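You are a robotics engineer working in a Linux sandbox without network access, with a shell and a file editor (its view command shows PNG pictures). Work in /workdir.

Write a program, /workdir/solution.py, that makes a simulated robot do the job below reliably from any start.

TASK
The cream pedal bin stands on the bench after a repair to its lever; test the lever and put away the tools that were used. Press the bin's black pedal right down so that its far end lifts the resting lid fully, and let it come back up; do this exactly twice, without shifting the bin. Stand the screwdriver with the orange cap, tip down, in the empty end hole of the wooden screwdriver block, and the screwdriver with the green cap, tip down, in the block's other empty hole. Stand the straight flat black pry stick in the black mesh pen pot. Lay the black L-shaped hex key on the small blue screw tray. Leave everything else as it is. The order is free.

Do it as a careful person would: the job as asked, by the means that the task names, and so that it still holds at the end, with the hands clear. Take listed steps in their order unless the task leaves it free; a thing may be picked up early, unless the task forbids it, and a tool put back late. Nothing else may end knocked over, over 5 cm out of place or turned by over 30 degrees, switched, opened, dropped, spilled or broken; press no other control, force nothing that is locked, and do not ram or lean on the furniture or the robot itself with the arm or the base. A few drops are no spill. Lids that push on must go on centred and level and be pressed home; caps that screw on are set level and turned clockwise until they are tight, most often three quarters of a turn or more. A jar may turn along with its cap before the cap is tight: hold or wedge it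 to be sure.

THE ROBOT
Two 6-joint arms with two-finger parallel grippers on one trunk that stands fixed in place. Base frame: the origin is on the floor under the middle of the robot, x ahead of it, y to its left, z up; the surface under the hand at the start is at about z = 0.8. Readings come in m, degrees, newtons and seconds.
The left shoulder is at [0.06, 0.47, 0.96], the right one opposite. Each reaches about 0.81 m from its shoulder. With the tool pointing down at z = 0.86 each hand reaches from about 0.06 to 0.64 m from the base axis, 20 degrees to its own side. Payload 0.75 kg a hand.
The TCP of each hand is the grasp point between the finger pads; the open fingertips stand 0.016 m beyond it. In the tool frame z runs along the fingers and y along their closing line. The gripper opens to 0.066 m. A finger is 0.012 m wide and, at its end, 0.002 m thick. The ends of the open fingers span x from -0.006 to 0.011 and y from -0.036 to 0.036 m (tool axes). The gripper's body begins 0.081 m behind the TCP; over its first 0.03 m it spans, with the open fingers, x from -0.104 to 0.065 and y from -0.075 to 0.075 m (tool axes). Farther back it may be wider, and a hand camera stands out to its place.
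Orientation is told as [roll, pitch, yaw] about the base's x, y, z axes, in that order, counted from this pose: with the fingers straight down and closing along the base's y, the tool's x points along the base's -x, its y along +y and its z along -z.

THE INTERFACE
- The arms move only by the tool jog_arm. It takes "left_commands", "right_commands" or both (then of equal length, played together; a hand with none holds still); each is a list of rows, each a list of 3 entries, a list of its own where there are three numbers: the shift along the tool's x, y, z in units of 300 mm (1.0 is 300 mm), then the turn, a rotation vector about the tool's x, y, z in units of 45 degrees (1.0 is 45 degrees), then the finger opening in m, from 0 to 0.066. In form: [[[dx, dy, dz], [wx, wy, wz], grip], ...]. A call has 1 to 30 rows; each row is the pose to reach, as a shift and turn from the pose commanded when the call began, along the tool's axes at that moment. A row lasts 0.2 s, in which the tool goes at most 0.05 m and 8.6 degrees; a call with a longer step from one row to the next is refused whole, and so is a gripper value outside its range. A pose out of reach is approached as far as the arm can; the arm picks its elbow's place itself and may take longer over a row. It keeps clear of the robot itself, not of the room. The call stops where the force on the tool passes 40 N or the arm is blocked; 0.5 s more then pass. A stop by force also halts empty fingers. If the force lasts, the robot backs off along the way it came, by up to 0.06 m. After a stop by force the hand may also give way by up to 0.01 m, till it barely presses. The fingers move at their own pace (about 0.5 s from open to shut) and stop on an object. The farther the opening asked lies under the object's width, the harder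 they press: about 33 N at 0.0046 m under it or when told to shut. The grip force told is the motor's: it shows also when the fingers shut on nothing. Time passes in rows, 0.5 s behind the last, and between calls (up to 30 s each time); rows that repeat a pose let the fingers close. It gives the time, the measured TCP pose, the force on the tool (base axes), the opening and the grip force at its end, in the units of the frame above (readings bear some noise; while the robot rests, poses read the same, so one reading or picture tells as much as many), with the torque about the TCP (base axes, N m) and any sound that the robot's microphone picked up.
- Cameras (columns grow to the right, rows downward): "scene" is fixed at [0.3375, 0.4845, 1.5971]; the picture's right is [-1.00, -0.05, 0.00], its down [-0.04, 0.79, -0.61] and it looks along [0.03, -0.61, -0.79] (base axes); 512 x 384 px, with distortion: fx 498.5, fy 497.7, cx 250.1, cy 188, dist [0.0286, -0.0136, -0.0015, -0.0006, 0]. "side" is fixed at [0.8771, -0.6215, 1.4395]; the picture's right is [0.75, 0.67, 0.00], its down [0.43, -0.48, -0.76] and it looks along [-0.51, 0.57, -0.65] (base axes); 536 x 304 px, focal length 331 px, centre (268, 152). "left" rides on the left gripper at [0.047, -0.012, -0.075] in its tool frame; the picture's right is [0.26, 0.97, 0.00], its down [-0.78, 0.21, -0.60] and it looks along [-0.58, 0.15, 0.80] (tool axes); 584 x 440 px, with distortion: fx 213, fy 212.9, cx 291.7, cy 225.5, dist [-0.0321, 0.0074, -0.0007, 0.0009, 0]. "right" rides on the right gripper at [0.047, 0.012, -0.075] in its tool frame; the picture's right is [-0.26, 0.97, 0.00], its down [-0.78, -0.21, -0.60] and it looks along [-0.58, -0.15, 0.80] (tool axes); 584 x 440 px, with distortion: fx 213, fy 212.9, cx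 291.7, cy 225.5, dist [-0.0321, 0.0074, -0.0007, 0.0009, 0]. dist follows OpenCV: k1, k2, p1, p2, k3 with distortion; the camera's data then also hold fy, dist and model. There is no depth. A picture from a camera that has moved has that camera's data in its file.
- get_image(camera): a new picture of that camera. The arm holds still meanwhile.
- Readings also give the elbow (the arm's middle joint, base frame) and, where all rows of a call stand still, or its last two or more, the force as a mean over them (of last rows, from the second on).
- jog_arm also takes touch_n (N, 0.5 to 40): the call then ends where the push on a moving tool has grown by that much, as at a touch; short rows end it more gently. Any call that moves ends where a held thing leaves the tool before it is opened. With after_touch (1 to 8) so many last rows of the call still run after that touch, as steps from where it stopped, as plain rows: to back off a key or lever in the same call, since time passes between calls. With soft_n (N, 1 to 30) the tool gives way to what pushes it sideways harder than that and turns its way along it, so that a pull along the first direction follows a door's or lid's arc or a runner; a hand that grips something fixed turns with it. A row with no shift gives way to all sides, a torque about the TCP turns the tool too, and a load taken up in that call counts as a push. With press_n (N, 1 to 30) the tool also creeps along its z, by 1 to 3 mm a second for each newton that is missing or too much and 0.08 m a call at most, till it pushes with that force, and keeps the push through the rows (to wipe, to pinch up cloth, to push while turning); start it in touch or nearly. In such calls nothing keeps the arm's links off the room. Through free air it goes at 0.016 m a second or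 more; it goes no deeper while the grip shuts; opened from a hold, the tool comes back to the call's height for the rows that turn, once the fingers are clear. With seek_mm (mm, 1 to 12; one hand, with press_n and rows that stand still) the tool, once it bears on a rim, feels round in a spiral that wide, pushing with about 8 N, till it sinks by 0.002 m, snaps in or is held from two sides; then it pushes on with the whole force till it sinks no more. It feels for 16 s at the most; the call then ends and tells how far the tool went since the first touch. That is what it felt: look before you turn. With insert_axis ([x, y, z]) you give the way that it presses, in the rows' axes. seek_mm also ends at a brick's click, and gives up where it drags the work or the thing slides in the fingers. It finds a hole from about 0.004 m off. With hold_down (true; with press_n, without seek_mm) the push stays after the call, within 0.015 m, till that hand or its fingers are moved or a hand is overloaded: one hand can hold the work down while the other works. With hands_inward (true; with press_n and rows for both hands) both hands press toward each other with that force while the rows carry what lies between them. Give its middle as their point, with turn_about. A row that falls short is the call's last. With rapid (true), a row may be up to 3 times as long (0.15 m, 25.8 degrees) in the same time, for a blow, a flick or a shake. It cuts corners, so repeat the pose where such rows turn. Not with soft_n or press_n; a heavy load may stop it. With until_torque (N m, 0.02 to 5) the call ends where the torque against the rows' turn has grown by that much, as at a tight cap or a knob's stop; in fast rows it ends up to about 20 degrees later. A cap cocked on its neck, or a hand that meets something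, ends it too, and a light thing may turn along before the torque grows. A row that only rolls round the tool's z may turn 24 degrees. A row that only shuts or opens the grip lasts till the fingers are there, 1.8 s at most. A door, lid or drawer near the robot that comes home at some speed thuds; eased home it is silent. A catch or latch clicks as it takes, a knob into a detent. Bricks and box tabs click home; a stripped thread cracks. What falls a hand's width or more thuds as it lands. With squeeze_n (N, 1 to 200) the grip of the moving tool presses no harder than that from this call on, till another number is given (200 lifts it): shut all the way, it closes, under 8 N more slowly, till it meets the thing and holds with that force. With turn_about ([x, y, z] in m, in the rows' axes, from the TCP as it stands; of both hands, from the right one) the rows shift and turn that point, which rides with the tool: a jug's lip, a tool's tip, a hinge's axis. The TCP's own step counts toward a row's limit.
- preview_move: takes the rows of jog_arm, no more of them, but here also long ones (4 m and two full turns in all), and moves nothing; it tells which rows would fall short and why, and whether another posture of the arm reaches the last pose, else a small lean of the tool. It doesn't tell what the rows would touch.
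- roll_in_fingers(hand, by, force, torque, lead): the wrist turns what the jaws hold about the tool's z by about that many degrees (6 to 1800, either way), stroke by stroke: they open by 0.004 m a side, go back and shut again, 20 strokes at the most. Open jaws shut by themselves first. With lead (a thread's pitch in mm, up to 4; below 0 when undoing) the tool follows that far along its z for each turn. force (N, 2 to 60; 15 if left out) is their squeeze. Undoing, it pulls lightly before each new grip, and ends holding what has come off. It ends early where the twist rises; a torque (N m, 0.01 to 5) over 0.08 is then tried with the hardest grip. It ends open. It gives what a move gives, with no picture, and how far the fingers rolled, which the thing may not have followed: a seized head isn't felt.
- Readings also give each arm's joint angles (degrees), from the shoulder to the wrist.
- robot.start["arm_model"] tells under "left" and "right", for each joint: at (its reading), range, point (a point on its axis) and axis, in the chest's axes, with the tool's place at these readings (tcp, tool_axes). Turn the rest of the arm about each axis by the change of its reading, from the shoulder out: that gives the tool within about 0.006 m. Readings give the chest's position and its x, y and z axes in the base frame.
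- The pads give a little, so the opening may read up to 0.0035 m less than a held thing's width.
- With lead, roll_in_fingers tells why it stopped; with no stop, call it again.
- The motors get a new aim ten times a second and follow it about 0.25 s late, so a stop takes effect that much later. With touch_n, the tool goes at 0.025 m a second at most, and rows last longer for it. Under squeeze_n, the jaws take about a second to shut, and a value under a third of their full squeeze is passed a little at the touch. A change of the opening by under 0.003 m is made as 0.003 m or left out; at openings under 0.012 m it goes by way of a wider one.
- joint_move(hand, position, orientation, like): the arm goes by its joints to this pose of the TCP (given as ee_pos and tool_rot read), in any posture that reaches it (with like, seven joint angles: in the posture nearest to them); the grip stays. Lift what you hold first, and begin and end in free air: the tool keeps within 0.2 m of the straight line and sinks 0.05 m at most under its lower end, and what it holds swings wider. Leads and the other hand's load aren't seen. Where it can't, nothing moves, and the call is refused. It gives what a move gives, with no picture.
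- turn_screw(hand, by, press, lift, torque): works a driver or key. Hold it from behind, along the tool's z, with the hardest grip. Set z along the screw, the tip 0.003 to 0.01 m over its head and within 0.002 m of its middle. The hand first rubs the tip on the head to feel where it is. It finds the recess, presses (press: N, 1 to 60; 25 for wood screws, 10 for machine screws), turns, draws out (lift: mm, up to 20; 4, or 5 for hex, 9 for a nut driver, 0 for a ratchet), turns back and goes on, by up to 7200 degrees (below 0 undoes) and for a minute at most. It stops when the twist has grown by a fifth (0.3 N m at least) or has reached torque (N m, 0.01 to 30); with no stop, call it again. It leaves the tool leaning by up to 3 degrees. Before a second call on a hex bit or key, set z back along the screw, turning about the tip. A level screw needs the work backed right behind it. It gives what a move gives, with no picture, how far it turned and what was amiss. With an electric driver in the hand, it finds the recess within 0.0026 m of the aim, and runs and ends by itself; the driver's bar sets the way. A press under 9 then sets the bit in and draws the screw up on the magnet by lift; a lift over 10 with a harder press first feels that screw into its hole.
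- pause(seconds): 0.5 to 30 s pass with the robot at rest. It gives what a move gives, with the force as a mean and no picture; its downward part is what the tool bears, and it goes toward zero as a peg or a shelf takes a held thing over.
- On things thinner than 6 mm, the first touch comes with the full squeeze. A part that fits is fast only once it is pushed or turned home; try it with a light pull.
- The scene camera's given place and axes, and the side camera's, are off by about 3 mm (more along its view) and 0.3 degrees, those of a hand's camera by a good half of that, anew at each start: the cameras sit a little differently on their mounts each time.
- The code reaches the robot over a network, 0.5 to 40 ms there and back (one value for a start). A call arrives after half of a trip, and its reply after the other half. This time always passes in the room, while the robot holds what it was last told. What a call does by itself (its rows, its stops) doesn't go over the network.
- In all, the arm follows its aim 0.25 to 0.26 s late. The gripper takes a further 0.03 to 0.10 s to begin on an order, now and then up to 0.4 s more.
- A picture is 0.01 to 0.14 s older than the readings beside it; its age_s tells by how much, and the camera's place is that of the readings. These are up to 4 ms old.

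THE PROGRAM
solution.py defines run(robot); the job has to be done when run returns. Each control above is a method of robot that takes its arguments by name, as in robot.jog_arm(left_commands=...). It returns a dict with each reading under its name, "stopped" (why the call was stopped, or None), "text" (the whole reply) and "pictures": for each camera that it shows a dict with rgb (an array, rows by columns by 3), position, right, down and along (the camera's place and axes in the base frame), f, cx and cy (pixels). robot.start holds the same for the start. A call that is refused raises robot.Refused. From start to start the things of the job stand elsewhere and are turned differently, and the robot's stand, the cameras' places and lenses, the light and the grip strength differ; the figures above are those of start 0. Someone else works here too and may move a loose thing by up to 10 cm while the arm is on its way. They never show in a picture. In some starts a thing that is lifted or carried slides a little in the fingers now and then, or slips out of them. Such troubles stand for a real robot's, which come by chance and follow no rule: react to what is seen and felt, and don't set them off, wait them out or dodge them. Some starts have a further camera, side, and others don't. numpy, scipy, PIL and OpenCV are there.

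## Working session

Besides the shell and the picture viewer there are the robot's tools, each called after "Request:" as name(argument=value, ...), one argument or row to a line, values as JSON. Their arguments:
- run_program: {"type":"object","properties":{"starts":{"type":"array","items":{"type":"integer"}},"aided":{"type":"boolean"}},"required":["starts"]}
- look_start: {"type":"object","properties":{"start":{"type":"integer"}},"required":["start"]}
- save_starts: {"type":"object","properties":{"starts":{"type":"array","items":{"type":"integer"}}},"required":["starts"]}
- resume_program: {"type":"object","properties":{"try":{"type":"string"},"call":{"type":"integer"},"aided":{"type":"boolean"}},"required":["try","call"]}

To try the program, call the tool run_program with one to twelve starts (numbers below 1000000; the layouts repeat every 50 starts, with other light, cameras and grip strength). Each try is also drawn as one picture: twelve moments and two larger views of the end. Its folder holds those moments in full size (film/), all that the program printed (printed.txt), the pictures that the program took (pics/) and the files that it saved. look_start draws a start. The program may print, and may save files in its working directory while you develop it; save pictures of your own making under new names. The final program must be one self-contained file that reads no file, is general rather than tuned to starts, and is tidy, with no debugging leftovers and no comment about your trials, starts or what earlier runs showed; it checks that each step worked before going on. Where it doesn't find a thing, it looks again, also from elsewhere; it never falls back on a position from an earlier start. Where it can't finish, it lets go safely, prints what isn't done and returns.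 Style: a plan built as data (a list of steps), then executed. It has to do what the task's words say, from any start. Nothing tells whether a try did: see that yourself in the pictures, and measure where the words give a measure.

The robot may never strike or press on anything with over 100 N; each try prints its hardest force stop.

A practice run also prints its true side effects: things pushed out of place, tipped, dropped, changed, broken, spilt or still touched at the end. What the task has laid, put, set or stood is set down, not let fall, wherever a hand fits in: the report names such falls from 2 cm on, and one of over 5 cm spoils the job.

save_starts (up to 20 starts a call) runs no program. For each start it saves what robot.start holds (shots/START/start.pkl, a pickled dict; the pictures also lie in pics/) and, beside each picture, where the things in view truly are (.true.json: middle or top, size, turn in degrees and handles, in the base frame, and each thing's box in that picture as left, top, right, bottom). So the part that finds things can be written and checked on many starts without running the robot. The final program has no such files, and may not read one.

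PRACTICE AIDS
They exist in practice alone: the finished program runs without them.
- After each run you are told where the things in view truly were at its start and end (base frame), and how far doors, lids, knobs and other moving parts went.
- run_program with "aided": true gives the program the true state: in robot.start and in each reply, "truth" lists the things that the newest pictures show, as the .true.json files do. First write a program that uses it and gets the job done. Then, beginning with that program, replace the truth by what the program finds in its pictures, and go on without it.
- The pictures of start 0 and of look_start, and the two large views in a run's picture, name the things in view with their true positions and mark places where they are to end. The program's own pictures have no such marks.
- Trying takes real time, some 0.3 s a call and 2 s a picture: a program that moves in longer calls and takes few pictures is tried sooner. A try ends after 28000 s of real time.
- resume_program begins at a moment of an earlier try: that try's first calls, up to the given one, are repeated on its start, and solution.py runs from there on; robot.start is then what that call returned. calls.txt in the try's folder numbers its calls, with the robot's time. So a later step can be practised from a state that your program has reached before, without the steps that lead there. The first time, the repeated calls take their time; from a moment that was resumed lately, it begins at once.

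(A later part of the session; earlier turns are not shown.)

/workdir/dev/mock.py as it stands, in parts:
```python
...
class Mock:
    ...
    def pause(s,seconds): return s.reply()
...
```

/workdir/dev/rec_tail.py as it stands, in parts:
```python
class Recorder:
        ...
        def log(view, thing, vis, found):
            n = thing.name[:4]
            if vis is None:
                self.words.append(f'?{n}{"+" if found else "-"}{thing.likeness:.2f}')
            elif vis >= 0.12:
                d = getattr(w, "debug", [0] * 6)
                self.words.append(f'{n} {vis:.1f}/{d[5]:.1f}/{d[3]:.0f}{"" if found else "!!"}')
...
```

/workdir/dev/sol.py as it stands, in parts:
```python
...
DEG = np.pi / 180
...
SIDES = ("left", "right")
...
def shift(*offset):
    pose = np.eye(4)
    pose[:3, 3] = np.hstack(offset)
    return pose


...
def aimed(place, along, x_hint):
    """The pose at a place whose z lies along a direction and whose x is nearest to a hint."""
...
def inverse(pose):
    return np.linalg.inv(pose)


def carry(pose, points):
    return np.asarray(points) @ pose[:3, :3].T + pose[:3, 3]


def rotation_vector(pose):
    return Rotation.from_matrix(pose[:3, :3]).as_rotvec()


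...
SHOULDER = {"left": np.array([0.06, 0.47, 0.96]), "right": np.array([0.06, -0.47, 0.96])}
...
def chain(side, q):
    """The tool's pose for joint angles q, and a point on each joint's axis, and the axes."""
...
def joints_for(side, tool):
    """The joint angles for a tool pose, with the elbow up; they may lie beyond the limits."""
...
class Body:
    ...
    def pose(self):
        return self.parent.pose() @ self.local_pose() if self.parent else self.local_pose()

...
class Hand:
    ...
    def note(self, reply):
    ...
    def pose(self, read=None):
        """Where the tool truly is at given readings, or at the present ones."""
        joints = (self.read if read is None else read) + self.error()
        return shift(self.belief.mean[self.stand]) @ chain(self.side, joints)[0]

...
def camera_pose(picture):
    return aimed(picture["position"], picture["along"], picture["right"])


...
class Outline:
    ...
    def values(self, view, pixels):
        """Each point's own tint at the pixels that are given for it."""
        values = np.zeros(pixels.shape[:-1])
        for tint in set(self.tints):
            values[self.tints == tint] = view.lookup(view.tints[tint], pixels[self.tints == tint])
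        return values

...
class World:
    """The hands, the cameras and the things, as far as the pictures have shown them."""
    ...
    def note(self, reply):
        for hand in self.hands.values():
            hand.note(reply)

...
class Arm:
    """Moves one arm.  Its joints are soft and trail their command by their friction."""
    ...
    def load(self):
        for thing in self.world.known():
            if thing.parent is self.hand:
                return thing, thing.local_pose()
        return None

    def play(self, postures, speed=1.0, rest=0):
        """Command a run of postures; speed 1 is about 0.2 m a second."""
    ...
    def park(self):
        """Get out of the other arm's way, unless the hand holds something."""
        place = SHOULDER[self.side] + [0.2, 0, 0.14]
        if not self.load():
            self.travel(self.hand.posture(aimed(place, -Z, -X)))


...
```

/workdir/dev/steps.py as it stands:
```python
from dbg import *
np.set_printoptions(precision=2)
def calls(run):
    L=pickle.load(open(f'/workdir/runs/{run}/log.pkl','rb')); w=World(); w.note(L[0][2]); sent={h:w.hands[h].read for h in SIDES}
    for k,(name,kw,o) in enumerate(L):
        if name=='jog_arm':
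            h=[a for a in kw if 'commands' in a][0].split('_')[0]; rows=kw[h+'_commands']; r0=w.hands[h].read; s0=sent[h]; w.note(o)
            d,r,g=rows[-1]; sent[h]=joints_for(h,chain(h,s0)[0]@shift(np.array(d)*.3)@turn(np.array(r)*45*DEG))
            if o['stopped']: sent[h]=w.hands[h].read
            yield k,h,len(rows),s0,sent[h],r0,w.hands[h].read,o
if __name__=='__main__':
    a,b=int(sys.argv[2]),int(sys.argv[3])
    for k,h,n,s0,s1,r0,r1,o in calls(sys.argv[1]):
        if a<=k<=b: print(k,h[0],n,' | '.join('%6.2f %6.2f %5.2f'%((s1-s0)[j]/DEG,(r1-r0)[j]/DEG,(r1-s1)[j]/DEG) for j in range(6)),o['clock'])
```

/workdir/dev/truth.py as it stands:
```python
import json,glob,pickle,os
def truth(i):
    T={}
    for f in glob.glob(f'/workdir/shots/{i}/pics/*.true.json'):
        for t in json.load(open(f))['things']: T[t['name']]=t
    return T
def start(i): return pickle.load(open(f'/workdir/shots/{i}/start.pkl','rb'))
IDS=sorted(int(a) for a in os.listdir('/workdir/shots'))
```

View /workdir/dev/s0.png

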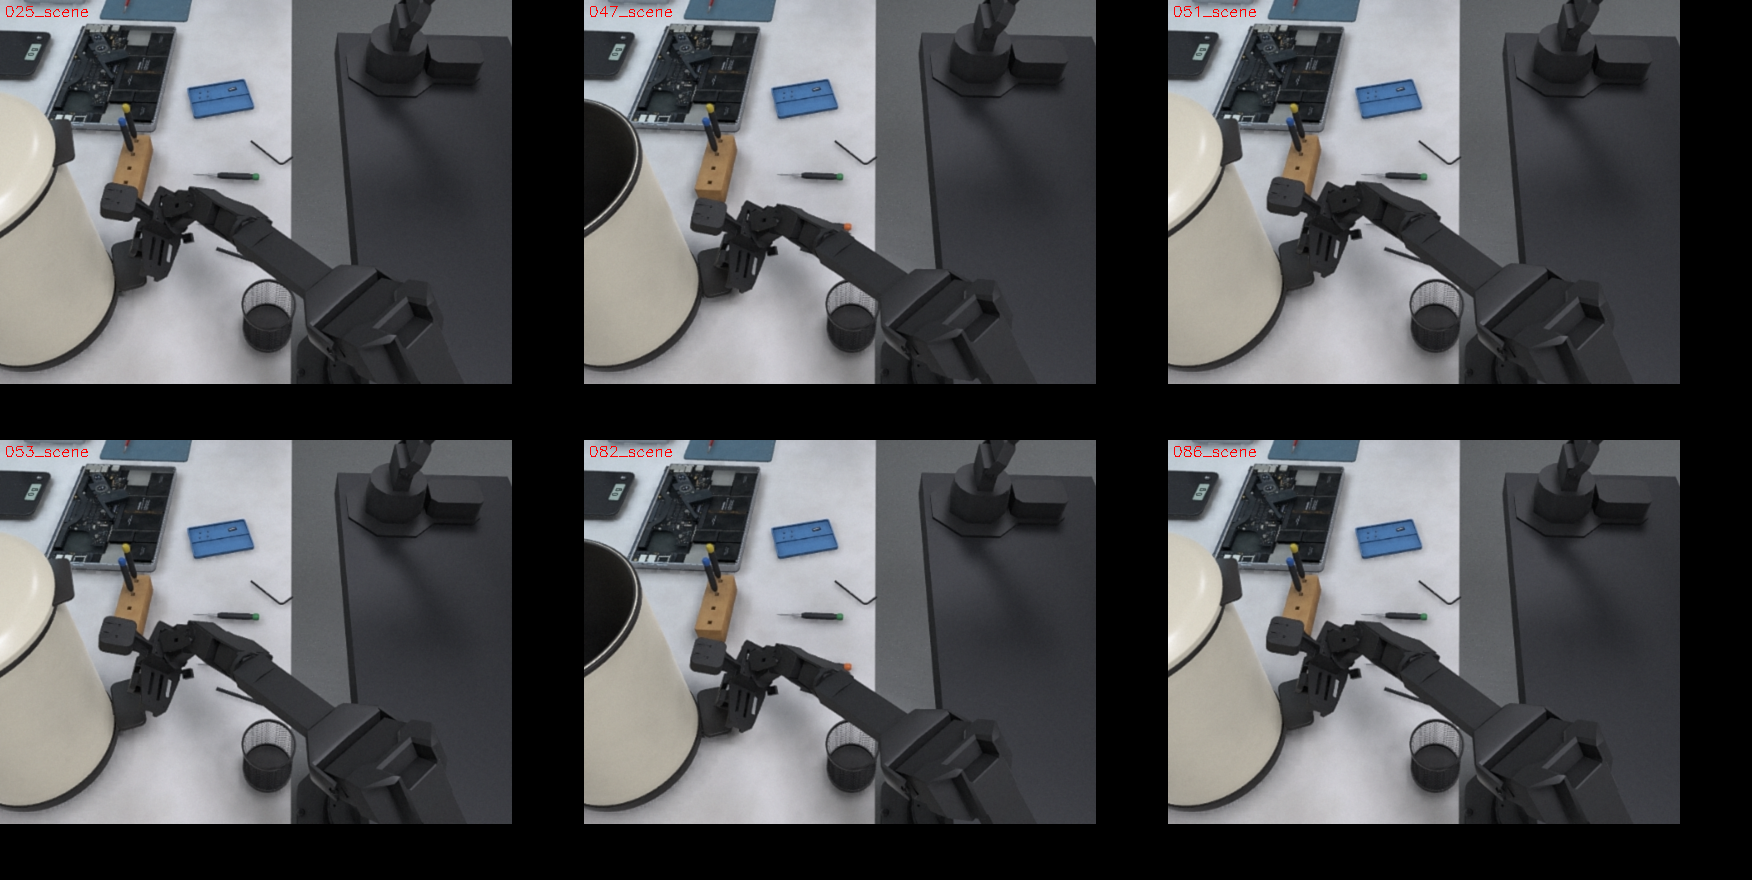

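```bash
cd /workdir/dev; cat > off.py <<'E'
from steps import *
from scipy.optimize import least_squares
run=sys.argv[1]; L=pickle.load(open(f'/workdir/runs/{run}/log.pkl','rb')); print(L[1][2]['text'][:1500])
C=list(calls(run))
for side in SIDES:
    w=World(); w.note(L[0][2]); q0=w.hands[side].read; T0=chain(side,q0)[0]
    D=[c for c in C if c[1]==side and chain(side,c[6])[0][2,3]>0.835+0.03*(c[0]<80)]
    S=[chain(side,c[4])[0] for c in D]; R=np.array([c[6] for c in D]); d=np.array([c[6]-c[5] for c in D]); ok=np.abs(d)>0.15*DEG; small=np.abs(d).max(1)<6*DEG
    reach=np.array([np.linalg.norm((carry(chain(side,q)[0],-0.1*Z)-SHOULDER[side])[:2]) for q in R])
    def lags(p): 
        E=chain(side,q0+p*DEG)[0]@inverse(T0); return (R-np.array([joints_for(side,E@s) for s in S]))/DEG
    def res(p):
        l=lags(p[:6]); up=p[6:12]+0*l; dn=p[12:18]+0*l; dn[:,1]+=p[18]*(reach-.45); up[:,1]+=p[19]*(reach-.45)
        return np.r_[((l-np.where(d>0,up,dn))*ok)[small].ravel(),0.01*p[:6]]
    s=least_squares(res,np.zeros(20),loss='soft_l1',f_scale=0.1); p=s.x
    print(side,'start cmd - read',p[:6],'up',p[6:12],'dn',p[12:18],p[18:]); T=chain(side,q0+p[:6]*DEG)[0]
    print('  cmd',T[:3,3]*1000,Rotation.from_matrix(T[:3,:3]@np.diag([-1,1,-1])).as_euler('xyz',degrees=True),'read',T0[:3,3]*1000,L[0][2][side+'_tool_rot'])
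    r=res(p)[:-6].reshape(-1,6); print('  rms',np.sqrt((r**2).sum(0)/ok[small].sum(0)))
E
python off.py 008_start0; python - <<'E'
import sys; sys.path.insert(0,'/workdir/dev')
from truth import *
for i in range(8):
    s=start(i); print([s[h+k] for h in('left','right') for k in ('_ee_pos','_tool_rot')])
E
```

```text
clock: 8.0
left_ee_pos: [0.2574, 0.467, 1.1022]
left_tool_rot: [-2.9, 0.3, -0.4]
left_ft_force: [9.1, -1.6, 7.0]
left_mean force: [8.57, -0.98, 6.41]
left_moment: [0.12, 0.0, 0.05]
left_gripper_width: 0.0661
left_grip_force: 0.0
left_joint angles: [-2.0, -29.7, 0.0, 109.8, 3.0, 100.4, -2.0]
left_elbow: [-0.0369, 0.4672, 1.2499]
right_ee_pos: [0.3025, -0.1839, 1.0847]
right_tool_rot: [-0.3, 0.5, 0.0]
right_ft_force: [1.5, 1.3, 1.3]
right_mean force: [0.41, 1.54, 2.04]
right_moment: [-0.15, 0.02, -0.04]
right_gripper_width: 0.0661
right_grip_force: 0.0
right_joint angles: [49.6, 3.6, 0.0, 80.8, 0.2, 96.1, 49.6]
right_elbow: [0.1112, -0.41, 1.2559]
left joints allow a turn about the tool's z of: [170.0, -170.0]
chest position: [0.0001, -0.0001, 0.96]
chest axes: [[1.0, 0.0, 0.0], [0.0, 1.0, 0.0], [0.0, 0.0, 1.0]]
left start cmd - read [ 0.   -1.03 -0.49 -0.1   0.24  0.31] up [  0.   -10.57  -0.6   -0.28  -0.08  -0.37] dn [0.25 2.93 0.01 0.16 0.26 0.08] [   4.31 -134.13]
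  cmd [ 275.38   89.05 1094.04] [-0.57 -0.25 -0.32] read [ 276.6   87.5 1083.6] [0.6, 0.3, 0.0]
  rms [0.11 0.12 0.3  0.27 0.19 0.2 ]
right start cmd - read [ 0.01 -0.52 -0.09 -0.   -0.11 -0.03] up [-0.11 -0.26 -0.05  0.31 -0.1  -0.39] dn [ 0.09  1.98  0.66  0.57  0.19 -0.13] [4.92 1.73]
  cmd [ 302.23 -184.43 1088.51] [ 0.06 -0.17  0.04] read [ 302.6 -184.1 1084.6] [-0.5, 0.3, 0.0]
  rms [0.09 0.17 0.27 0.35 0.18 0.4 ]
[[0.2766, 0.0875, 1.0836], [0.6, 0.3, 0.0], [0.3026, -0.1841, 1.0846], [-0.5, 0.3, 0.0]]
[[0.2707, 0.1058, 1.0844], [0.6, 0.3, 0.0], [0.3011, -0.1863, 1.0847], [-0.4, 0.5, 0.0]]
[[0.2842, 0.0607, 1.0834], [0.6, 0.3, -0.1], [0.3471, -0.2341, 1.0851], [-0.4, 0.3, 0.1]]
[[0.3007, 0.1877, 1.085], [0.4, 0.3, -0.1], [0.27, -0.1065, 1.0839], [-0.5, 0.3, 0.2]]
[[0.2801, 0.0761, 1.0832], [0.6, 0.3, -0.1], [0.3961, -0.4699, 1.0791], [-0.1, 0.6, 0.2]]
[[0.2832, 0.0628, 1.0836], [0.5, 0.3, 0.0], [0.2957, -0.1954, 1.1173], [-0.5, 0.4, 0.0]]
[[0.2791, 0.0806, 1.105], [0.7, 0.4, 0.0], [0.2631, -0.1225, 1.0842], [-0.5, 0.3, 0.0]]
[[0.2763, 0.0892, 1.0841], [0.6, 0.3, -0.1], [0.3357, -0.2503, 1.0849], [-0.3, 0.5, 0.0]]
```

```bash
cd /workdir/dev; cat > off2.py <<'E'
from steps import *
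run=sys.argv[1]; L=pickle.load(open(f'/workdir/runs/{run}/log.pkl','rb'))
C=list(calls(run)); side=sys.argv[2]
w=World(); w.note(L[0][2]); q0=w.hands[side].read; T0=chain(side,q0)[0]; Tc=aimed(T0[:3,3]+0.004*Z,-Z,-X); E=Tc@inverse(T0)
for k,h,n,s0,s1,r0,r1,o in C:
    if h==side and int(sys.argv[3])<=k<=int(sys.argv[4]):
        s=joints_for(side,E@chain(side,s1)[0]); d=(r1-r0)/DEG
        tool,pts,ax=chain(h,r1); F=np.array(o[h+'_ft_force']); M=np.array(o[h+'_moment']); tau=np.array([a@(M+np.cross(tool[:3,3]-p,F)) for p,a in zip(pts,ax)])
        com=carry(tool,[-0.02,0,-0.12]); g=np.array([a@np.cross(com-p,-Z) for p,a in zip(pts,ax)])
        print('%3d %2d'%(k,n),' |'.join('%s%5.2f %5.2f'%('+' if d[j]>.1 else '-' if d[j]<-.1 else ' ',(r1-s)[j]/DEG,tau[j]) for j in range(6)),'g',g[1:]*10,np.round(r1/DEG).astype(int))
E
python off2.py 008_start0 right 0 270 | awk 'NR<50 || NR%2==0'
```

```text
  2  6 +-0.15 -0.38 |+-0.31 -2.15 |+-0.01 -1.97 |--0.08 -0.22 |- 0.30  0.00 |+-0.26 -0.04 g [4.15 3.2  0.21 0.2  0.01] [55  7 82 -4 85 54]
  4  8 +-0.15  0.26 |- 1.43 -0.23 |+-0.31 -4.91 |- 0.15 -0.55 |- 0.49 -2.83 |+-0.40  0.02 g [3.59 3.46 0.4  0.42 0.05] [ 58  -9 101 -21  59  66]
  6 10 --0.20  0.53 |- 0.82 -0.42 |+-0.29 -3.81 |+ 0.23  0.03 |+-0.24 -2.65 |--0.33 -0.02 g [2.62 3.42 0.16 0.42 0.01] [ 25 -26 115  -6  73  25]
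  8  7 --0.53  0.43 |- 0.86  1.56 |- 0.69  1.98 |+ 0.26  0.30 |+-0.28 -0.68 |--0.58  0.04 g [ 2.21  3.2  -0.02  0.24  0.  ] [ -1 -30 111   1  96  -2]
 13  5  -0.69 -0.19 | -0.33 -0.62 |  0.17 -0.07 |+ 0.47 -0.17 | -0.33  0.08 |+-0.75 -0.06 g [ 2.2   3.2  -0.02  0.24  0.  ] [ -1 -30 111   1  96  -2]
 80 14 +-0.10 -0.21 |+-0.34  0.84 |+ 0.61  4.68 |- 0.13 -0.04 |- 0.36  3.00 |+-0.22  0.02 g [3.72 2.58 0.16 0.04 0.01] [ 43  11 111   1  56  87]
 82  7 +-0.10 -0.00 |+-0.14 -2.68 |+-0.41 -2.69 |- 0.14  0.15 |- 0.47 -0.36 |+-0.18  0.07 g [3.76 2.38 0.15 0.05 0.01] [ 44  15 113   0  48  87]
 84  3  -0.12  0.43 |+-0.27 -2.47 |+-0.21 -2.73 |  0.17  0.28 |- 0.15 -0.51 | -0.16  0.06 g [3.73 2.26 0.15 0.05 0.01] [ 44  17 115   0  45  87]
 85  5  -0.18 -0.49 |+-0.16 -1.88 |+ 0.07 -2.38 |--0.12 -0.09 |--0.14 -0.51 |+-0.03  0.03 g [3.72 2.25 0.15 0.05 0.01] [ 43  18 115   0  44  88]
 86  1 +-0.13  0.09 |+-0.30  0.90 |- 0.63  4.80 |+-0.26 -0.01 |+-0.13  2.34 |- 0.06  0.01 g [3.73 2.25 0.14 0.04 0.01] [ 44  18 115   0  45  87]
 87  1   0.11  0.30 |+-0.19  1.44 |- 0.44  5.38 |+-0.10  0.08 |+ 0.23  2.49 |+-0.07 -0.00 g [3.74 2.25 0.14 0.04 0.01] [ 44  18 115   0  45  87]
 88  1   0.10  0.33 |+-0.11 -0.63 | -0.18  1.40 |  0.06  0.04 |- 0.59  1.42 | -0.12 -0.05 g [3.74 2.25 0.14 0.04 0.01] [ 44  18 115   0  45  87]
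 89  1   0.06  0.28 |+-0.04 -2.26 |+-0.41 -2.70 |- 0.10  0.10 |- 0.50 -0.55 |+-0.03  0.00 g [3.75 2.24 0.14 0.05 0.01] [ 44  18 115   0  44  87]
 90  1  -0.01 -0.17 | -0.14 -1.87 |+-0.32 -2.25 |--0.11  0.10 |- 0.16 -0.41 |- 0.21  0.09 g [3.74 2.23 0.14 0.05 0.01] [ 43  18 115   0  44  87]
 91  1  -0.24 -0.06 |+-0.29 -2.28 |+-0.12 -2.48 |+-0.25 -0.17 | -0.35 -0.92 | -0.08 -0.08 g [3.73 2.21 0.14 0.05 0.01] [ 43  18 115   0  44  87]
 92  1  -0.27 -0.16 |+-0.44 -0.01 |  0.68  2.46 | -0.10 -0.16 |--0.03  1.82 | -0.18 -0.06 g [3.72 2.2  0.14 0.05 0.01] [ 44  19 115   0  43  87]
 93  1  -0.29 -0.50 |+-0.68 -1.02 |- 0.72  4.67 | -0.07 -0.17 |  0.34  3.34 |+-0.17  0.01 g [3.73 2.2  0.14 0.04 0.01] [ 44  19 115   0  43  87]
 94  1  -0.32 -0.75 | -0.97 -1.99 |  0.71  5.52 | -0.03 -0.28 |- 0.69  3.82 | -0.16 -0.00 g [3.73 2.2  0.14 0.05 0.01] [ 44  19 115   0  43  87]
 95  1  -0.35 -0.57 | -1.21 -3.22 |  0.63  5.37 |  0.01 -0.16 |  1.08  4.30 | -0.16  0.04 g [3.73 2.2  0.14 0.05 0.01] [ 44  19 115   0  43  87]
 96  1  -0.35 -0.46 | -0.78 -2.33 |  0.67  6.09 |  0.00 -0.24 |+ 0.70  4.22 | -0.15 -0.02 g [3.73 2.2  0.14 0.04 0.01] [ 44  19 115   0  43  87]
 97  5 +-0.17 -0.61 |+-0.65 -2.05 |- 0.38  3.23 |--0.25 -0.36 |- 0.45  2.99 | -0.21 -0.12 g [3.75 2.21 0.14 0.05 0.01] [ 44  19 115   0  43  87]
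 98  6  -0.11 -0.21 |- 1.58  3.60 |- 0.80  2.98 |+-0.14 -0.17 |+-0.37  0.17 | -0.21 -0.05 g [3.74 2.36 0.15 0.04 0.01] [ 44  15 114   0  48  87]
100 10 - 0.13  0.09 |+-0.01  1.30 |- 0.54  5.58 |  0.25  0.14 |+-0.17  3.12 |--0.08  0.04 g [ 4.53  2.82  0.15 -0.01 -0.02] [10 23 87  0 79 55]
102 10 +-0.13  0.04 |- 1.87 -0.05 |+-0.39 -4.96 |+ 0.18  0.17 |- 0.45 -2.89 |--0.04  0.06 g [4.15 2.77 0.05 0.2  0.  ] [ 16  16 106   1  58  19]
103  1 +-0.08 -0.23 |- 1.65  0.00 |+-0.14 -4.95 |- 0.13  0.01 |- 0.34 -2.93 | -0.35  0.01 g [4.12 2.77 0.05 0.21 0.  ] [ 17  15 107   0  57  19]
105  5 - 0.10  0.21 |+-0.39 -2.42 |+ 0.10 -2.44 |+ 0.13  0.02 |- 0.07 -0.31 | -0.47 -0.05 g [4.13 2.64 0.04 0.21 0.01] [ 16  18 108   1  52  19]
107  1  -0.29 -0.05 |+-0.41 -0.63 |  0.55  1.52 |- 0.44  0.07 |  0.04  1.55 |+-0.47  0.03 g [4.13 2.62 0.05 0.21 0.  ] [ 16  18 108   1  52  19]
108  4 +-0.25 -0.28 |+-0.19 -2.37 |+-0.27 -2.41 |- 0.60 -0.05 |- 0.50 -0.35 | -0.51  0.04 g [4.14 2.52 0.05 0.2  0.  ] [ 17  21 109   0  49  19]
109  1   0.04  0.18 |+-0.12 -2.75 |+-0.35 -2.89 |  0.77  0.22 |- 0.55 -0.54 | -0.66  0.10 g [4.14 2.5  0.05 0.21 0.  ] [ 16  21 109   0  48  19]
110  1   0.05 -0.12 |+-0.15 -2.28 |+-0.16 -1.63 |- 0.19 -0.01 |- 0.33  0.03 |+-0.25  0.00 g [4.13 2.49 0.05 0.21 0.  ] [ 17  21 109   0  48  20]
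111  1   0.04 -0.13 |+-0.07  0.39 |- 0.37  4.13 |+-0.03 -0.22 |  0.51  2.64 |- 0.13 -0.05 g [4.13 2.47 0.04 0.21 0.  ] [ 16  22 109   1  48  19]
112  1  -0.05  0.02 | -0.23 -1.62 | -0.09 -0.73 |+ 0.85  0.11 |- 0.48  0.40 |--0.67  0.05 g [4.14 2.48 0.04 0.22 0.  ] [ 16  22 109   1  47  19]
113  1 +-0.15 -0.46 | -0.41 -3.15 |+-0.05 -3.55 |- 0.61 -0.14 |- 0.04 -0.94 |+-0.77 -0.02 g [4.14 2.48 0.05 0.22 0.  ] [ 17  22 109   0  47  19]
114  1   0.08 -0.09 | -0.64 -2.60 | -0.09 -0.42 |+-0.32 -0.27 |+-0.29  0.27 |+-0.25 -0.13 g [4.14 2.47 0.05 0.21 0.  ] [ 17  22 109   1  47  20]
115  1   0.10  0.15 | -0.27 -2.55 |  0.06 -2.78 | -0.27 -0.19 |+-0.39 -1.26 |+-0.07 -0.15 g [4.13 2.46 0.05 0.21 0.  ] [ 17  22 109   1  47  20]
116  5 --0.02  0.05 | -0.28 -2.45 |  0.10 -2.57 |+ 0.20  0.09 | -0.34 -0.88 | -0.11  0.04 g [4.13 2.46 0.05 0.21 0.  ] [ 16  22 109   1  47  20]
117  6   0.11  0.25 |- 1.65  3.77 |- 1.07  3.18 |  0.36  0.10 |+-0.68  0.26 |--0.28  0.00 g [4.11 2.61 0.05 0.2  0.  ] [ 16  18 108   1  53  20]
118  5   0.10  0.27 |  1.58  3.03 |- 0.74  2.18 |  0.36  0.21 |+-0.28 -0.02 | -0.28  0.05 g [4.12 2.63 0.05 0.2  0.  ] [ 16  18 108   1  53  20]
120 13 +-0.06 -0.15 |--0.21 -2.32 |--0.28 -1.91 |- 0.41 -0.31 |- 0.19 -0.30 |+-0.22  0.03 g [4.25 2.85 0.37 0.15 0.01] [ 55  16 108 -36  41  79]
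122  7 - 0.05  0.21 |+-0.26 -3.15 |+-0.15 -3.03 |- 0.24 -0.47 |- 0.12 -0.36 |+-0.03  0.03 g [4.23 2.61 0.34 0.07 0.01] [ 55  21 111 -41  35  86]
124  3  -0.17 -0.16 |+-0.34 -2.99 |+-0.18 -2.87 |- 0.11 -0.47 |- 0.42 -0.18 |+-0.33  0.07 g [4.23 2.51 0.32 0.04 0.01] [ 55  23 111 -44  34  89]
125  5  -0.15  0.13 | -0.26 -2.14 |+-0.07 -2.28 |  0.09 -0.57 |- 0.30 -0.23 |+-0.23 -0.11 g [4.23 2.5  0.32 0.04 0.01] [ 55  23 111 -44  34  89]
126  1  -0.16 -1.64 |+-0.09  0.54 |  0.53  3.83 |+-0.29  0.22 |--0.09  2.00 |+-0.09 -0.13 g [4.24 2.5  0.32 0.04 0.01] [ 55  23 111 -44  33  89]
127  1  -0.10 -0.82 |+-0.28 -0.86 |  0.56  1.95 |- 0.21  0.23 | -0.12  1.55 |+-0.24  0.04 g [4.23 2.49 0.32 0.04 0.01] [ 55  24 111 -44  33  90]
128  1 --0.05 -0.09 |+-0.45 -2.14 |  0.57 -0.67 |--0.34 -0.05 |--0.15  0.57 |+ 0.25  0.09 g [4.24 2.49 0.32 0.03 0.01] [ 55  24 111 -45  33  91]
129  1 +-0.20 -0.25 |+-0.42 -0.93 |  0.56  1.19 |+-0.50  0.12 |+-0.28  0.75 |- 0.41 -0.02 g [4.24 2.48 0.32 0.03 0.01] [ 55  24 111 -45  33  90]
130  1  -0.20 -0.74 |+-0.26 -2.24 |  0.07 -1.88 |--0.30 -0.42 |- 0.09  0.22 |+ 0.26  0.05 g [4.24 2.46 0.31 0.02 0.01] [ 55  24 111 -45  33  91]
131  1  -0.21 -0.62 |+-0.19 -2.16 | -0.09 -1.80 |--0.13 -0.36 |- 0.33  0.19 |+-0.05  0.07 g [4.24 2.45 0.31 0.02 0.01] [ 55  25 111 -45  33  91]
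132  1 +-0.09  0.28 |+-0.19 -2.51 |+-0.15 -2.60 |--0.34 -0.51 |- 0.36 -0.29 |+ 0.20 -0.04 g [4.24 2.44 0.31 0.02 0.01] [ 55  25 111 -46  32  92]
133  1   0.21  1.91 | -0.43 -6.03 |+-0.07 -5.12 |--0.65 -0.66 |- 0.15 -0.64 |  0.05 -0.06 g [4.24 2.44 0.31 0.02 0.01] [ 55  25 111 -46  32  92]
135  1   0.29  0.11 | -0.98 -2.07 |- 0.56  2.17 |+-0.77  0.15 |+-0.44  1.39 |- 0.43 -0.16 g [4.24 2.44 0.31 0.02 0.01] [ 55  25 111 -46  32  92]
137  5   0.11  0.02 | -0.58 -2.43 |  0.43  0.62 |+-0.30 -0.00 |+-0.33  0.70 |  0.17 -0.08 g [4.24 2.44 0.31 0.02 0.01] [ 55  25 111 -45  32  91]
140 20 - 0.08 -2.54 |+-0.12  0.17 |- 0.85  4.54 |- 0.67  1.11 |+ 0.25  3.60 |- 0.17  0.13 g [ 5.45  3.31  0.36  0.12 -0.11] [ 46  33  75 -60  49 -55]
142  3   0.10  0.88 |  2.14  4.57 |  0.67  2.33 |- 0.48  0.86 |  0.03 -0.30 |+-0.20  0.01 g [ 5.51  3.2   0.44  0.01 -0.  ] [ 45  38  71 -66  48 -89]
152  1  -0.21 -1.23 |+ 0.08 -2.22 | -0.03 -0.32 |+ 0.47 -0.18 |+-0.24  0.66 | -0.20  0.05 g [ 5.51  3.2   0.43  0.02 -0.  ] [ 46  38  71 -65  48 -90]
154  2   0.22  3.89 |  2.05  1.84 |+-0.22 -2.99 |- 0.46 -0.49 |  0.08 -3.37 |+-0.17 -0.01 g [ 5.51  3.2   0.44  0.01 -0.  ] [ 46  38  71 -66  48 -89]
156  2 - 0.07 -2.36 |+-0.04 -0.41 |  0.83  3.69 |  0.54  0.97 |- 0.17  3.33 |+-0.29  0.11 g [ 5.49  3.18  0.43  0.01 -0.  ] [ 45  38  72 -66  48 -89]
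158  2  -0.09  2.94 |  2.18  2.96 |  0.16 -2.42 |+-0.12 -0.45 | -0.15 -3.66 |- 0.50 -0.06 g [ 5.51  3.19  0.43  0.   -0.  ] [ 46  38  72 -66  48 -89]
165  2   0.27  2.94 |  2.13  2.55 | -0.32 -2.40 |+ 0.58 -0.49 |- 0.59 -2.85 |+-0.42 -0.08 g [ 5.51  3.16  0.43 -0.01 -0.  ] [ 46  39  72 -67  47 -87]
167  1   0.11  0.08 |  2.12  4.76 |+ 0.83  3.37 |+-0.19  0.98 |+-0.22 -0.12 |- 0.46 -0.08 g [ 5.5   3.15  0.42 -0.02 -0.  ] [ 45  39  73 -68  47 -87]
169  2   0.27  2.89 |  2.19  2.22 |  0.03 -2.27 |- 0.30 -0.26 |- 0.18 -2.69 |+-0.04  0.08 g [ 5.51  3.16  0.43 -0.02 -0.  ] [ 46  39  72 -68  47 -86]
171  3  -0.18  0.58 | -0.04 -2.47 |+ 0.40 -2.76 |- 0.03 -0.74 |--0.02 -0.55 |+ 0.34  0.04 g [ 5.49  3.14  0.42 -0.03 -0.  ] [ 45  39  73 -68  47 -86]
173  1   0.18 -2.75 |+-0.18 -0.63 |  1.21  3.60 |  0.01  0.82 |  0.18  3.36 |+ 0.29  0.02 g [ 5.5   3.13  0.42 -0.03 -0.  ] [ 46  40  73 -69  47 -85]
175  1  -0.18  0.24 |  0.10 -3.21 | -0.22 -3.04 |- 0.27 -0.82 |- 0.18 -0.34 |+ 0.06  0.07 g [ 5.52  3.13  0.42 -0.04 -0.01] [ 45  40  73 -70  46 -84]
177  3   0.11  0.30 |+ 0.11 -1.95 |+-0.21 -0.83 |- 0.64 -0.16 |- 0.04  0.28 |+-0.31  0.07 g [ 5.5   3.1   0.41 -0.04 -0.  ] [ 45  40  74 -69  46 -84]
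179  1   0.09  0.80 |  0.00 -3.41 |+-0.03 -3.16 |- 0.10 -0.83 |- 0.08 -0.39 |+ 0.20  0.06 g [ 5.5   3.08  0.41 -0.07 -0.  ] [ 45  41  74 -71  46 -82]
181  1   0.00 -2.55 |+ 0.03 -0.33 |- 0.75  3.71 |- 0.69  1.04 |+-0.21  2.53 |+-0.49  0.07 g [ 5.5   3.06  0.41 -0.07 -0.  ] [ 45  42  74 -71  46 -82]
183  1  -0.19 -0.78 |+ 0.06 -2.07 | -0.11 -0.72 |+ 0.17 -0.40 |  0.08  0.59 |--0.18 -0.04 g [ 5.51  3.06  0.41 -0.07 -0.  ] [ 45  42  74 -71  45 -82]
185  1   0.15  1.19 |+-0.11 -3.40 |+-0.18 -3.01 |- 0.76 -0.74 |- 0.17 -0.37 |+-0.47  0.08 g [ 5.5   3.05  0.41 -0.08 -0.  ] [ 45  42  74 -72  45 -81]
187  1 +-0.13 -1.19 |+-0.23 -2.91 | -0.04 -0.55 |- 0.30 -0.20 |+-0.14  0.78 |+-0.79  0.01 g [ 5.5   3.03  0.41 -0.09 -0.  ] [ 45  43  75 -73  45 -80]
189  1  -0.31 -2.11 | -0.38 -3.06 |  0.01 -0.21 |  0.16 -0.37 |- 0.09  1.32 | -1.07 -0.13 g [ 5.51  3.04  0.4  -0.08 -0.01] [ 45  43  74 -72  45 -80]
191  5 +-0.01  0.64 |  0.03 -2.34 |+ 0.12 -2.18 |--0.20 -0.69 |  0.16 -0.40 |+ 0.46 -0.04 g [ 5.51  3.04  0.4  -0.08 -0.01] [ 46  43  74 -72  45 -79]
193  5  -0.18  0.92 |- 2.27  3.37 |+-0.09 -0.45 |+ 0.33 -0.09 |+-0.19 -2.05 |--0.39 -0.06 g [ 5.32  3.    0.41 -0.09 -0.01] [ 48  38  79 -71  48 -78]
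198  8 +-0.18  0.87 |- 2.04  1.87 |+ 0.06 -2.29 |+-0.12 -0.28 |+-0.23 -2.69 |+-0.45 -0.11 g [5.12 3.01 0.46 0.12 0.01] [ 65  32  82 -33  54  80]
202  3  -0.09  0.61 |+-0.18 -3.73 |+-0.24 -3.61 |- 0.33 -0.58 |- 0.28 -0.86 |+-0.37  0.06 g [5.11 2.81 0.43 0.06 0.01] [ 65  37  85 -36  48  87]
204  1  -0.06  0.97 |  0.18 -2.69 |+-0.04 -3.26 |+-0.09 -0.63 |- 0.14 -1.02 |+-0.35 -0.12 g [5.09 2.79 0.42 0.06 0.01] [ 65  38  85 -36  47  87]
206  1   0.18 -1.06 |+-0.18  0.44 |- 0.79  3.96 | -0.46  0.56 |+-0.26  2.32 |  0.91  0.02 g [5.09 2.78 0.42 0.05 0.01] [ 65  38  85 -37  47  88]
208  1 - 0.11  0.98 |+-0.18 -3.49 |  0.25 -2.34 |--0.30 -0.22 |- 0.02 -0.15 |+ 0.13  0.04 g [5.1  2.77 0.42 0.05 0.01] [ 65  38  85 -37  46  88]
210  1  -0.28 -0.64 | -0.46 -4.48 |  0.08 -2.66 | -0.68 -0.96 | -0.03  0.22 | -0.22 -0.07 g [5.1  2.77 0.42 0.05 0.01] [ 65  38  85 -37  46  88]
212  1  -0.37 -0.02 | -0.28 -5.05 |  0.08 -4.99 | -1.09 -1.14 | -0.38 -1.44 |  0.01 -0.08 g [5.1  2.77 0.42 0.05 0.01] [ 65  38  85 -37  46  88]
214  6 +-0.11 -0.77 |- 2.19  4.81 |- 0.89  3.55 |+-0.25  0.60 |+-0.30  0.47 |- 0.36  0.01 g [5.08 2.85 0.43 0.07 0.01] [ 65  36  85 -34  50  85]
217 10 - 0.01  0.36 |+-0.05 -2.20 |- 0.33 -1.07 |- 0.50 -0.33 |--0.17  0.18 |--0.16 -0.04 g [ 5.6   3.29  0.36  0.09 -0.01] [ 46  38  70 -63  40 -97]
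225  2  -0.25  1.03 |  2.13  3.47 |+ 0.58  0.39 |+ 0.18  0.10 |--0.07 -0.85 |--0.08 -0.09 g [ 5.59  3.27  0.36  0.09 -0.  ] [ 46  38  71 -63  40 -97]
227  3 - 0.06  1.63 |  2.06  3.40 |  0.08  1.10 |+ 0.63  0.35 | -0.17 -1.05 |--0.47 -0.09 g [ 5.59  3.27  0.37  0.08 -0.  ] [ 46  38  71 -64  40 -97]
229  1   0.09  3.07 |  2.09  2.04 |+ 0.10 -3.09 |+ 0.16 -0.52 |--0.03 -2.83 |- 0.24 -0.05 g [ 5.59  3.27  0.36  0.09 -0.01] [ 46  38  71 -63  40 -96]
231  1  -0.15 -2.61 | -0.20  0.05 |  0.83  3.81 |+ 0.39  0.56 |+-0.11  2.53 |--0.42 -0.08 g [ 5.58  3.26  0.36  0.07 -0.  ] [ 46  38  71 -64  40 -96]
233  2  -0.04  0.96 |+-0.20 -3.24 |+ 0.29 -3.09 |--0.36 -0.64 |- 0.27 -0.59 |+ 0.71  0.07 g [ 5.59  3.24  0.36  0.05 -0.01] [ 46  39  72 -66  39 -92]
238  1   0.28  1.40 |  2.04  2.47 |  0.06  0.15 |  0.79  0.27 |  0.45 -0.83 | -0.55  0.07 g [ 5.59  3.24  0.36  0.05 -0.  ] [ 46  39  72 -66  39 -93]
240  1  -0.15  1.57 |  1.98  1.79 | -0.08 -2.38 |- 0.64 -0.31 |- 0.18 -2.08 |+-0.29  0.08 g [ 5.6   3.25  0.36  0.05 -0.01] [ 46  39  72 -67  39 -92]
242  2 - 0.04  1.30 | -0.08 -2.24 |+ 0.25 -2.46 |+ 0.17 -0.62 |--0.09 -0.62 |  0.03 -0.07 g [ 5.58  3.23  0.36  0.05 -0.01] [ 46  39  72 -66  39 -93]
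244  1   0.18  0.06 | -0.39 -2.30 |  0.84 -0.53 |- 0.17  0.02 | -0.18  0.64 |- 0.37  0.15 g [ 5.59  3.24  0.36  0.04 -0.  ] [ 46  39  72 -67  39 -93]
246  1  -0.18  0.27 | -0.28 -2.63 |  0.16 -2.76 |+ 0.47 -0.53 |- 0.02 -0.41 |+-0.18  0.11 g [ 5.59  3.23  0.35  0.04 -0.01] [ 46  40  72 -67  38 -92]
248  1  -0.14  0.86 |+-0.33 -2.85 |+ 0.47 -2.62 |- 0.14 -0.48 |--0.19 -0.38 |+ 0.11  0.11 g [ 5.59  3.21  0.36  0.02 -0.  ] [ 46  40  73 -68  38 -91]
250  1  -0.08 -1.27 |+-0.06 -2.95 |  0.06 -1.65 |- 0.55 -0.37 |  0.22  0.39 |+-0.54  0.10 g [ 5.6   3.19  0.35  0.01 -0.  ] [ 46  41  73 -69  38 -90]
252  1 - 0.06  1.66 | -0.06 -3.02 |+ 0.32 -3.14 |- 0.20 -0.55 |--0.13 -0.73 |+-0.13  0.10 g [ 5.58  3.17  0.35  0.   -0.01] [ 46  41  74 -70  37 -88]
254  1  -0.15 -2.14 |+-0.29 -0.92 |  1.24  3.13 |+-0.26  0.48 | -0.66  2.33 |- 0.52 -0.07 g [ 5.58  3.16  0.35 -0.   -0.01] [ 46  41  73 -70  37 -88]
256  1   0.15  0.52 | -0.09 -2.69 |+ 0.03 -2.03 |- 0.10 -0.56 |- 0.21  0.03 |+ 0.23 -0.03 g [ 5.6   3.15  0.35 -0.02 -0.01] [ 46  42  73 -72  37 -86]
258  1   0.26  0.98 | -0.12 -3.40 |+-0.21 -3.13 |  0.66 -0.61 |  0.37 -0.62 | -0.48  0.09 g [ 5.59  3.14  0.35 -0.02 -0.01] [ 46  42  74 -71  37 -86]
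260  1   0.21  1.33 |+-0.14 -3.12 |+ 0.03 -2.83 |- 0.29 -0.51 |- 0.14 -0.43 |+-0.17  0.09 g [ 5.59  3.12  0.34 -0.04 -0.01] [ 46  42  74 -73  37 -84]
262  1 +-0.11 -2.63 |+-0.53 -2.41 |- 0.83  2.44 |- 0.14  0.48 |+-0.26  2.37 |+-0.38 -0.00 g [ 5.59  3.11  0.34 -0.04 -0.  ] [ 46  43  74 -73  37 -85]
264  1 - 0.16  1.68 | -0.43 -4.36 |+ 0.05 -4.26 |--0.37 -0.93 |- 0.22 -0.77 |+ 0.02  0.00 g [ 5.6   3.12  0.34 -0.04 -0.01] [ 46  43  74 -74  37 -83]
266  5   0.13  0.61 |+-0.10 -2.09 |  0.25 -1.34 |+-0.60 -0.42 | -0.06  0.09 |- 0.72 -0.07 g [ 5.6   3.12  0.34 -0.04 -0.01] [ 46  43  74 -73  37 -83]
268  5 +-0.10  1.34 |  2.14  3.15 | -0.05 -0.92 |  0.75 -0.18 |+-0.12 -2.05 |--0.70 -0.05 g [ 5.37  3.07  0.35 -0.06 -0.01] [ 48  38  80 -73  38 -82]
```

```bash
cd /workdir/dev; cat kin.py | head -40; cat > noise.py <<'E'
from dbg import *
np.set_printoptions(precision=3)
L=pickle.load(open('/workdir/runs/008_start0/log.pkl','rb')); w=World(); last=None
A={h:[] for h in SIDES}; B={h:[] for h in SIDES}
for name,kw,o in L:
    if 'left_ee_pos' in o:
        last=o; w.note(o)
        for h in SIDES:
            if name=='jog_arm' and h+'_commands' in kw:
                q=np.array(o[h+'_joint angles'])[[0,1,3,4,5,6]]*DEG; r=w.hands[h].read; A[h].append(np.r_[r,q,o[h+'_ee_pos'],o[h+'_elbow']])
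    for c,p in o.get('pictures',{}).items():
        if c in SIDES: B[c].append((camera_pose(p),w.hands[c].read,np.array(last[c+'_joint angles'])[[0,1,3,4,5,6]]*DEG,last))
for h in SIDES:
    a=np.array(A[h]); sg=np.sign([np.corrcoef(a[:,j],a[:,6+j])[0,1] for j in range(6)]); d=a[:,:6]-a[:,6:12]*sg; off=d.mean(0); print(h,sg,off/DEG,'sd',d.std(0)/DEG)
    Q=a[:,6:12]*sg+np.round(off/DEG)*DEG*(np.abs(off)>DEG)
    P=np.array([chain(h,q)[0][:3,3] for q in Q]); E=np.array([chain(h,q)[1][2] for q in Q]); print(' tcp',(P-a[:,12:15]).mean(0)*1e3,(P-a[:,12:15]).std(0)*1e3,'elbow',(E-a[:,15:]).mean(0)*1e3,(E-a[:,15:]).std(0)*1e3)
    for k in (1,2):
        M=[inverse(chain(h,b[1] if k==1 else b[2]*sg+np.round(off/DEG)*DEG*(np.abs(off)>DEG))[0])@b[0] for b in B[h]]
        print(' mount via',k,np.std([m[:3,3] for m in M],0)*1e3,np.std([rotation_vector(m@inverse(M[0])) for m in M],0)/DEG)
print(B['left'][3][0])
E
python noise.py
```

```text
import numpy as np
from scipy.spatial.transform import Rotation as Rot
def Ry(a): c,s=np.cos(a),np.sin(a); return np.array([[c,0,s],[0,1,0],[-s,0,c]])
def Rzr(a): c,s=np.cos(a),np.sin(a); return np.array([[c,-s,0],[s,c,0],[0,0,1]])
L1=np.hypot(0.3,0.05955); A1=np.arctan2(0.05955,0.3); L2=0.3; L3=0.1997
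SH={'left':np.array([0.06,0.47,0.96]),'right':np.array([0.06,-0.47,0.96])}
LO=np.radians([-168,-100,8,-168,-100,-168]); HI=np.radians([168,66,172,168,121,168])
def q6(h,q7):
    q=np.radians(np.delete(np.array(q7,float),2)); return q*[-1,1,1,-1,1,-1] if h=='left' else q
def q7(h,q):
    q=np.degrees(q*[-1,1,1,-1,1,-1] if h=='left' else q); return np.insert(q,2,0).tolist()
def fk(h,q,full=False):
    A=Rzr(q[0]); E=SH[h]+A@Ry(q[1]+A1)[:,2]*L1; B=A@Ry(q[1]+q[2]); W=E+B[:,2]*L2; C=B@Rzr(q[3]); R=C@Ry(q[4])@Rzr(q[5]); p=W+R[:,2]*L3
    if full: return p,R,np.array([SH[h],SH[h],E,W,W,W]),np.array([[0,0,1],A[:,1],A[:,1],B[:,2],C[:,1],R[:,2]])
    return p,R
def jac(h,q):
    p,R,P,A=fk(h,q,True); return np.vstack([np.cross(A,p-P).T,A.T])
def ik(h,p,R,lim=True):
    W=p-R[:,2]*L3-SH[h]; d=np.linalg.norm(W)
    if d>=L1+L2-1e-4: return []
    q0=np.arctan2(W[1],W[0]); g=np.arctan2(np.hypot(W[0],W[1]),W[2]); a=np.arccos((L1*L1+d*d-L2*L2)/(2*L1*d)); b=np.arccos((L2*L2+d*d-L1*L1)/(2*L2*d))
    q1=g-a-A1; q2=g+b-q1; M=(Rzr(q0)@Ry(q1+q2)).T@R; out=[]
    for s in(1,-1):
        q=np.array([q0,q1,q2,np.arctan2(s*M[1,2],s*M[0,2]),s*np.arccos(np.clip(M[2,2],-1,1)),np.arctan2(s*M[2,1],-s*M[2,0])])
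        if not lim or ((q>LO)&(q<HI)).all(): out.append(q)
    return out
def near(h,p,R,q):
    s=ik(h,p,R,False); return min(s,key=lambda a:abs(a-q).sum())
left [-1.  1.  1. -1.  1. -1.] [ 0.002  0.002  0.001  0.026 -0.028 -0.066] sd [0.035 0.043 0.07  0.07  0.061 0.064]
 tcp [-0.08   0.006  0.009] [0.248 0.296 0.372] elbow [-0.041 -0.036  0.027] [0.341 0.311 0.323]
 mount via 1 [0.329 1.07  0.489] [0.05  0.068 0.045]
 mount via 2 [0.435 1.068 0.414] [0.067 0.082 0.055]
right [1. 1. 1. 1. 1. 1.] [-0.002  0.006 -0.01   0.028 -0.009  0.024] sd [0.037 0.035 0.059 0.098 0.062 0.096]
 tcp [-0.032  0.012  0.064] [0.257 0.296 0.331] elbow [-0.014 -0.012 -0.022] [0.326 0.316 0.326]
 mount via 1 [0.228 0.169 0.112] [0.042 0.078 0.03 ]
 mount via 2 [0.261 0.281 0.236] [0.044 0.065 0.045]
[[-0.231  0.653  0.722  0.25 ]
 [ 0.969  0.219  0.113  0.283]
 [-0.084  0.726 -0.683  1.133]
 [ 0.     0.     0.     1.   ]]
```

```bash
cd /workdir/dev; cat > exp1.py <<'E'

def real_run(robot):
    world=World(); world.note(robot.start); arms={s:Arm(robot,world,s) for s in SIDES}
    for a in arms.values(): a.sent=joints_for(a.side,aimed(a.hand.pose()[:3,3]+0.004*Z,-Z,-X))
    arms['left'].park(); a=arms['right']; np.set_printoptions(precision=2)
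    q=np.array([30,20,80,-63,45,-90])*DEG; tip=np.array([-0.08,0,0.05]); print(chain('right',q)[0])
    def show(t,ref=None):
        r=a.hand.read; print(t,'lag',(r-a.sent)/DEG,'read',(r-q)/DEG,'tip',(carry(chain('right',r)[0],tip)-carry(chain('right',q if ref is None else ref)[0],tip))*1000)
    def wait(n):
        for _ in range(n): world.note(robot.pause(seconds=0.5)); show('   wait')
    a.play([q]); show('arrive'); wait(4)
    for j in (2,3,4):
        for d in (1,2,2.3,2.6,1,0,0.3):
            a.play([q+np.eye(6)[j]*d*DEG]); show(f'j{j} {d}'); wait(2)
    T=chain('right',q)[0]; down=joints_for('right',shift(-0.01*Z)@T)-q; print('down',down/DEG)
    delta=np.sign(down)*np.array([.6,3,1.2,1.2,1.2,1.2])*DEG
    for k in range(4):
        a.play([q-delta]); a.play([q],0.15); show('approach')
    for k in range(1,16):
        p=joints_for('right',shift(-0.002*k*Z)@T); a.play([p]); show('down',p)
    o=robot.joint_move(hand='right',position=T[:3,3].tolist(),orientation=Rotation.from_matrix(T[:3,:3]@np.diag([-1,1,-1])).as_euler('xyz',degrees=True).tolist()); world.note(o); a.sent=q; show('joint_move'); print(o['text']); wait(2)
    for k in range(3):
        a.play([q-delta]); a.play([q],0.15); show('approach')
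E
cat sol.py rec_tail.py exp1.py > ../solution.py
```

```text
(no output)
```

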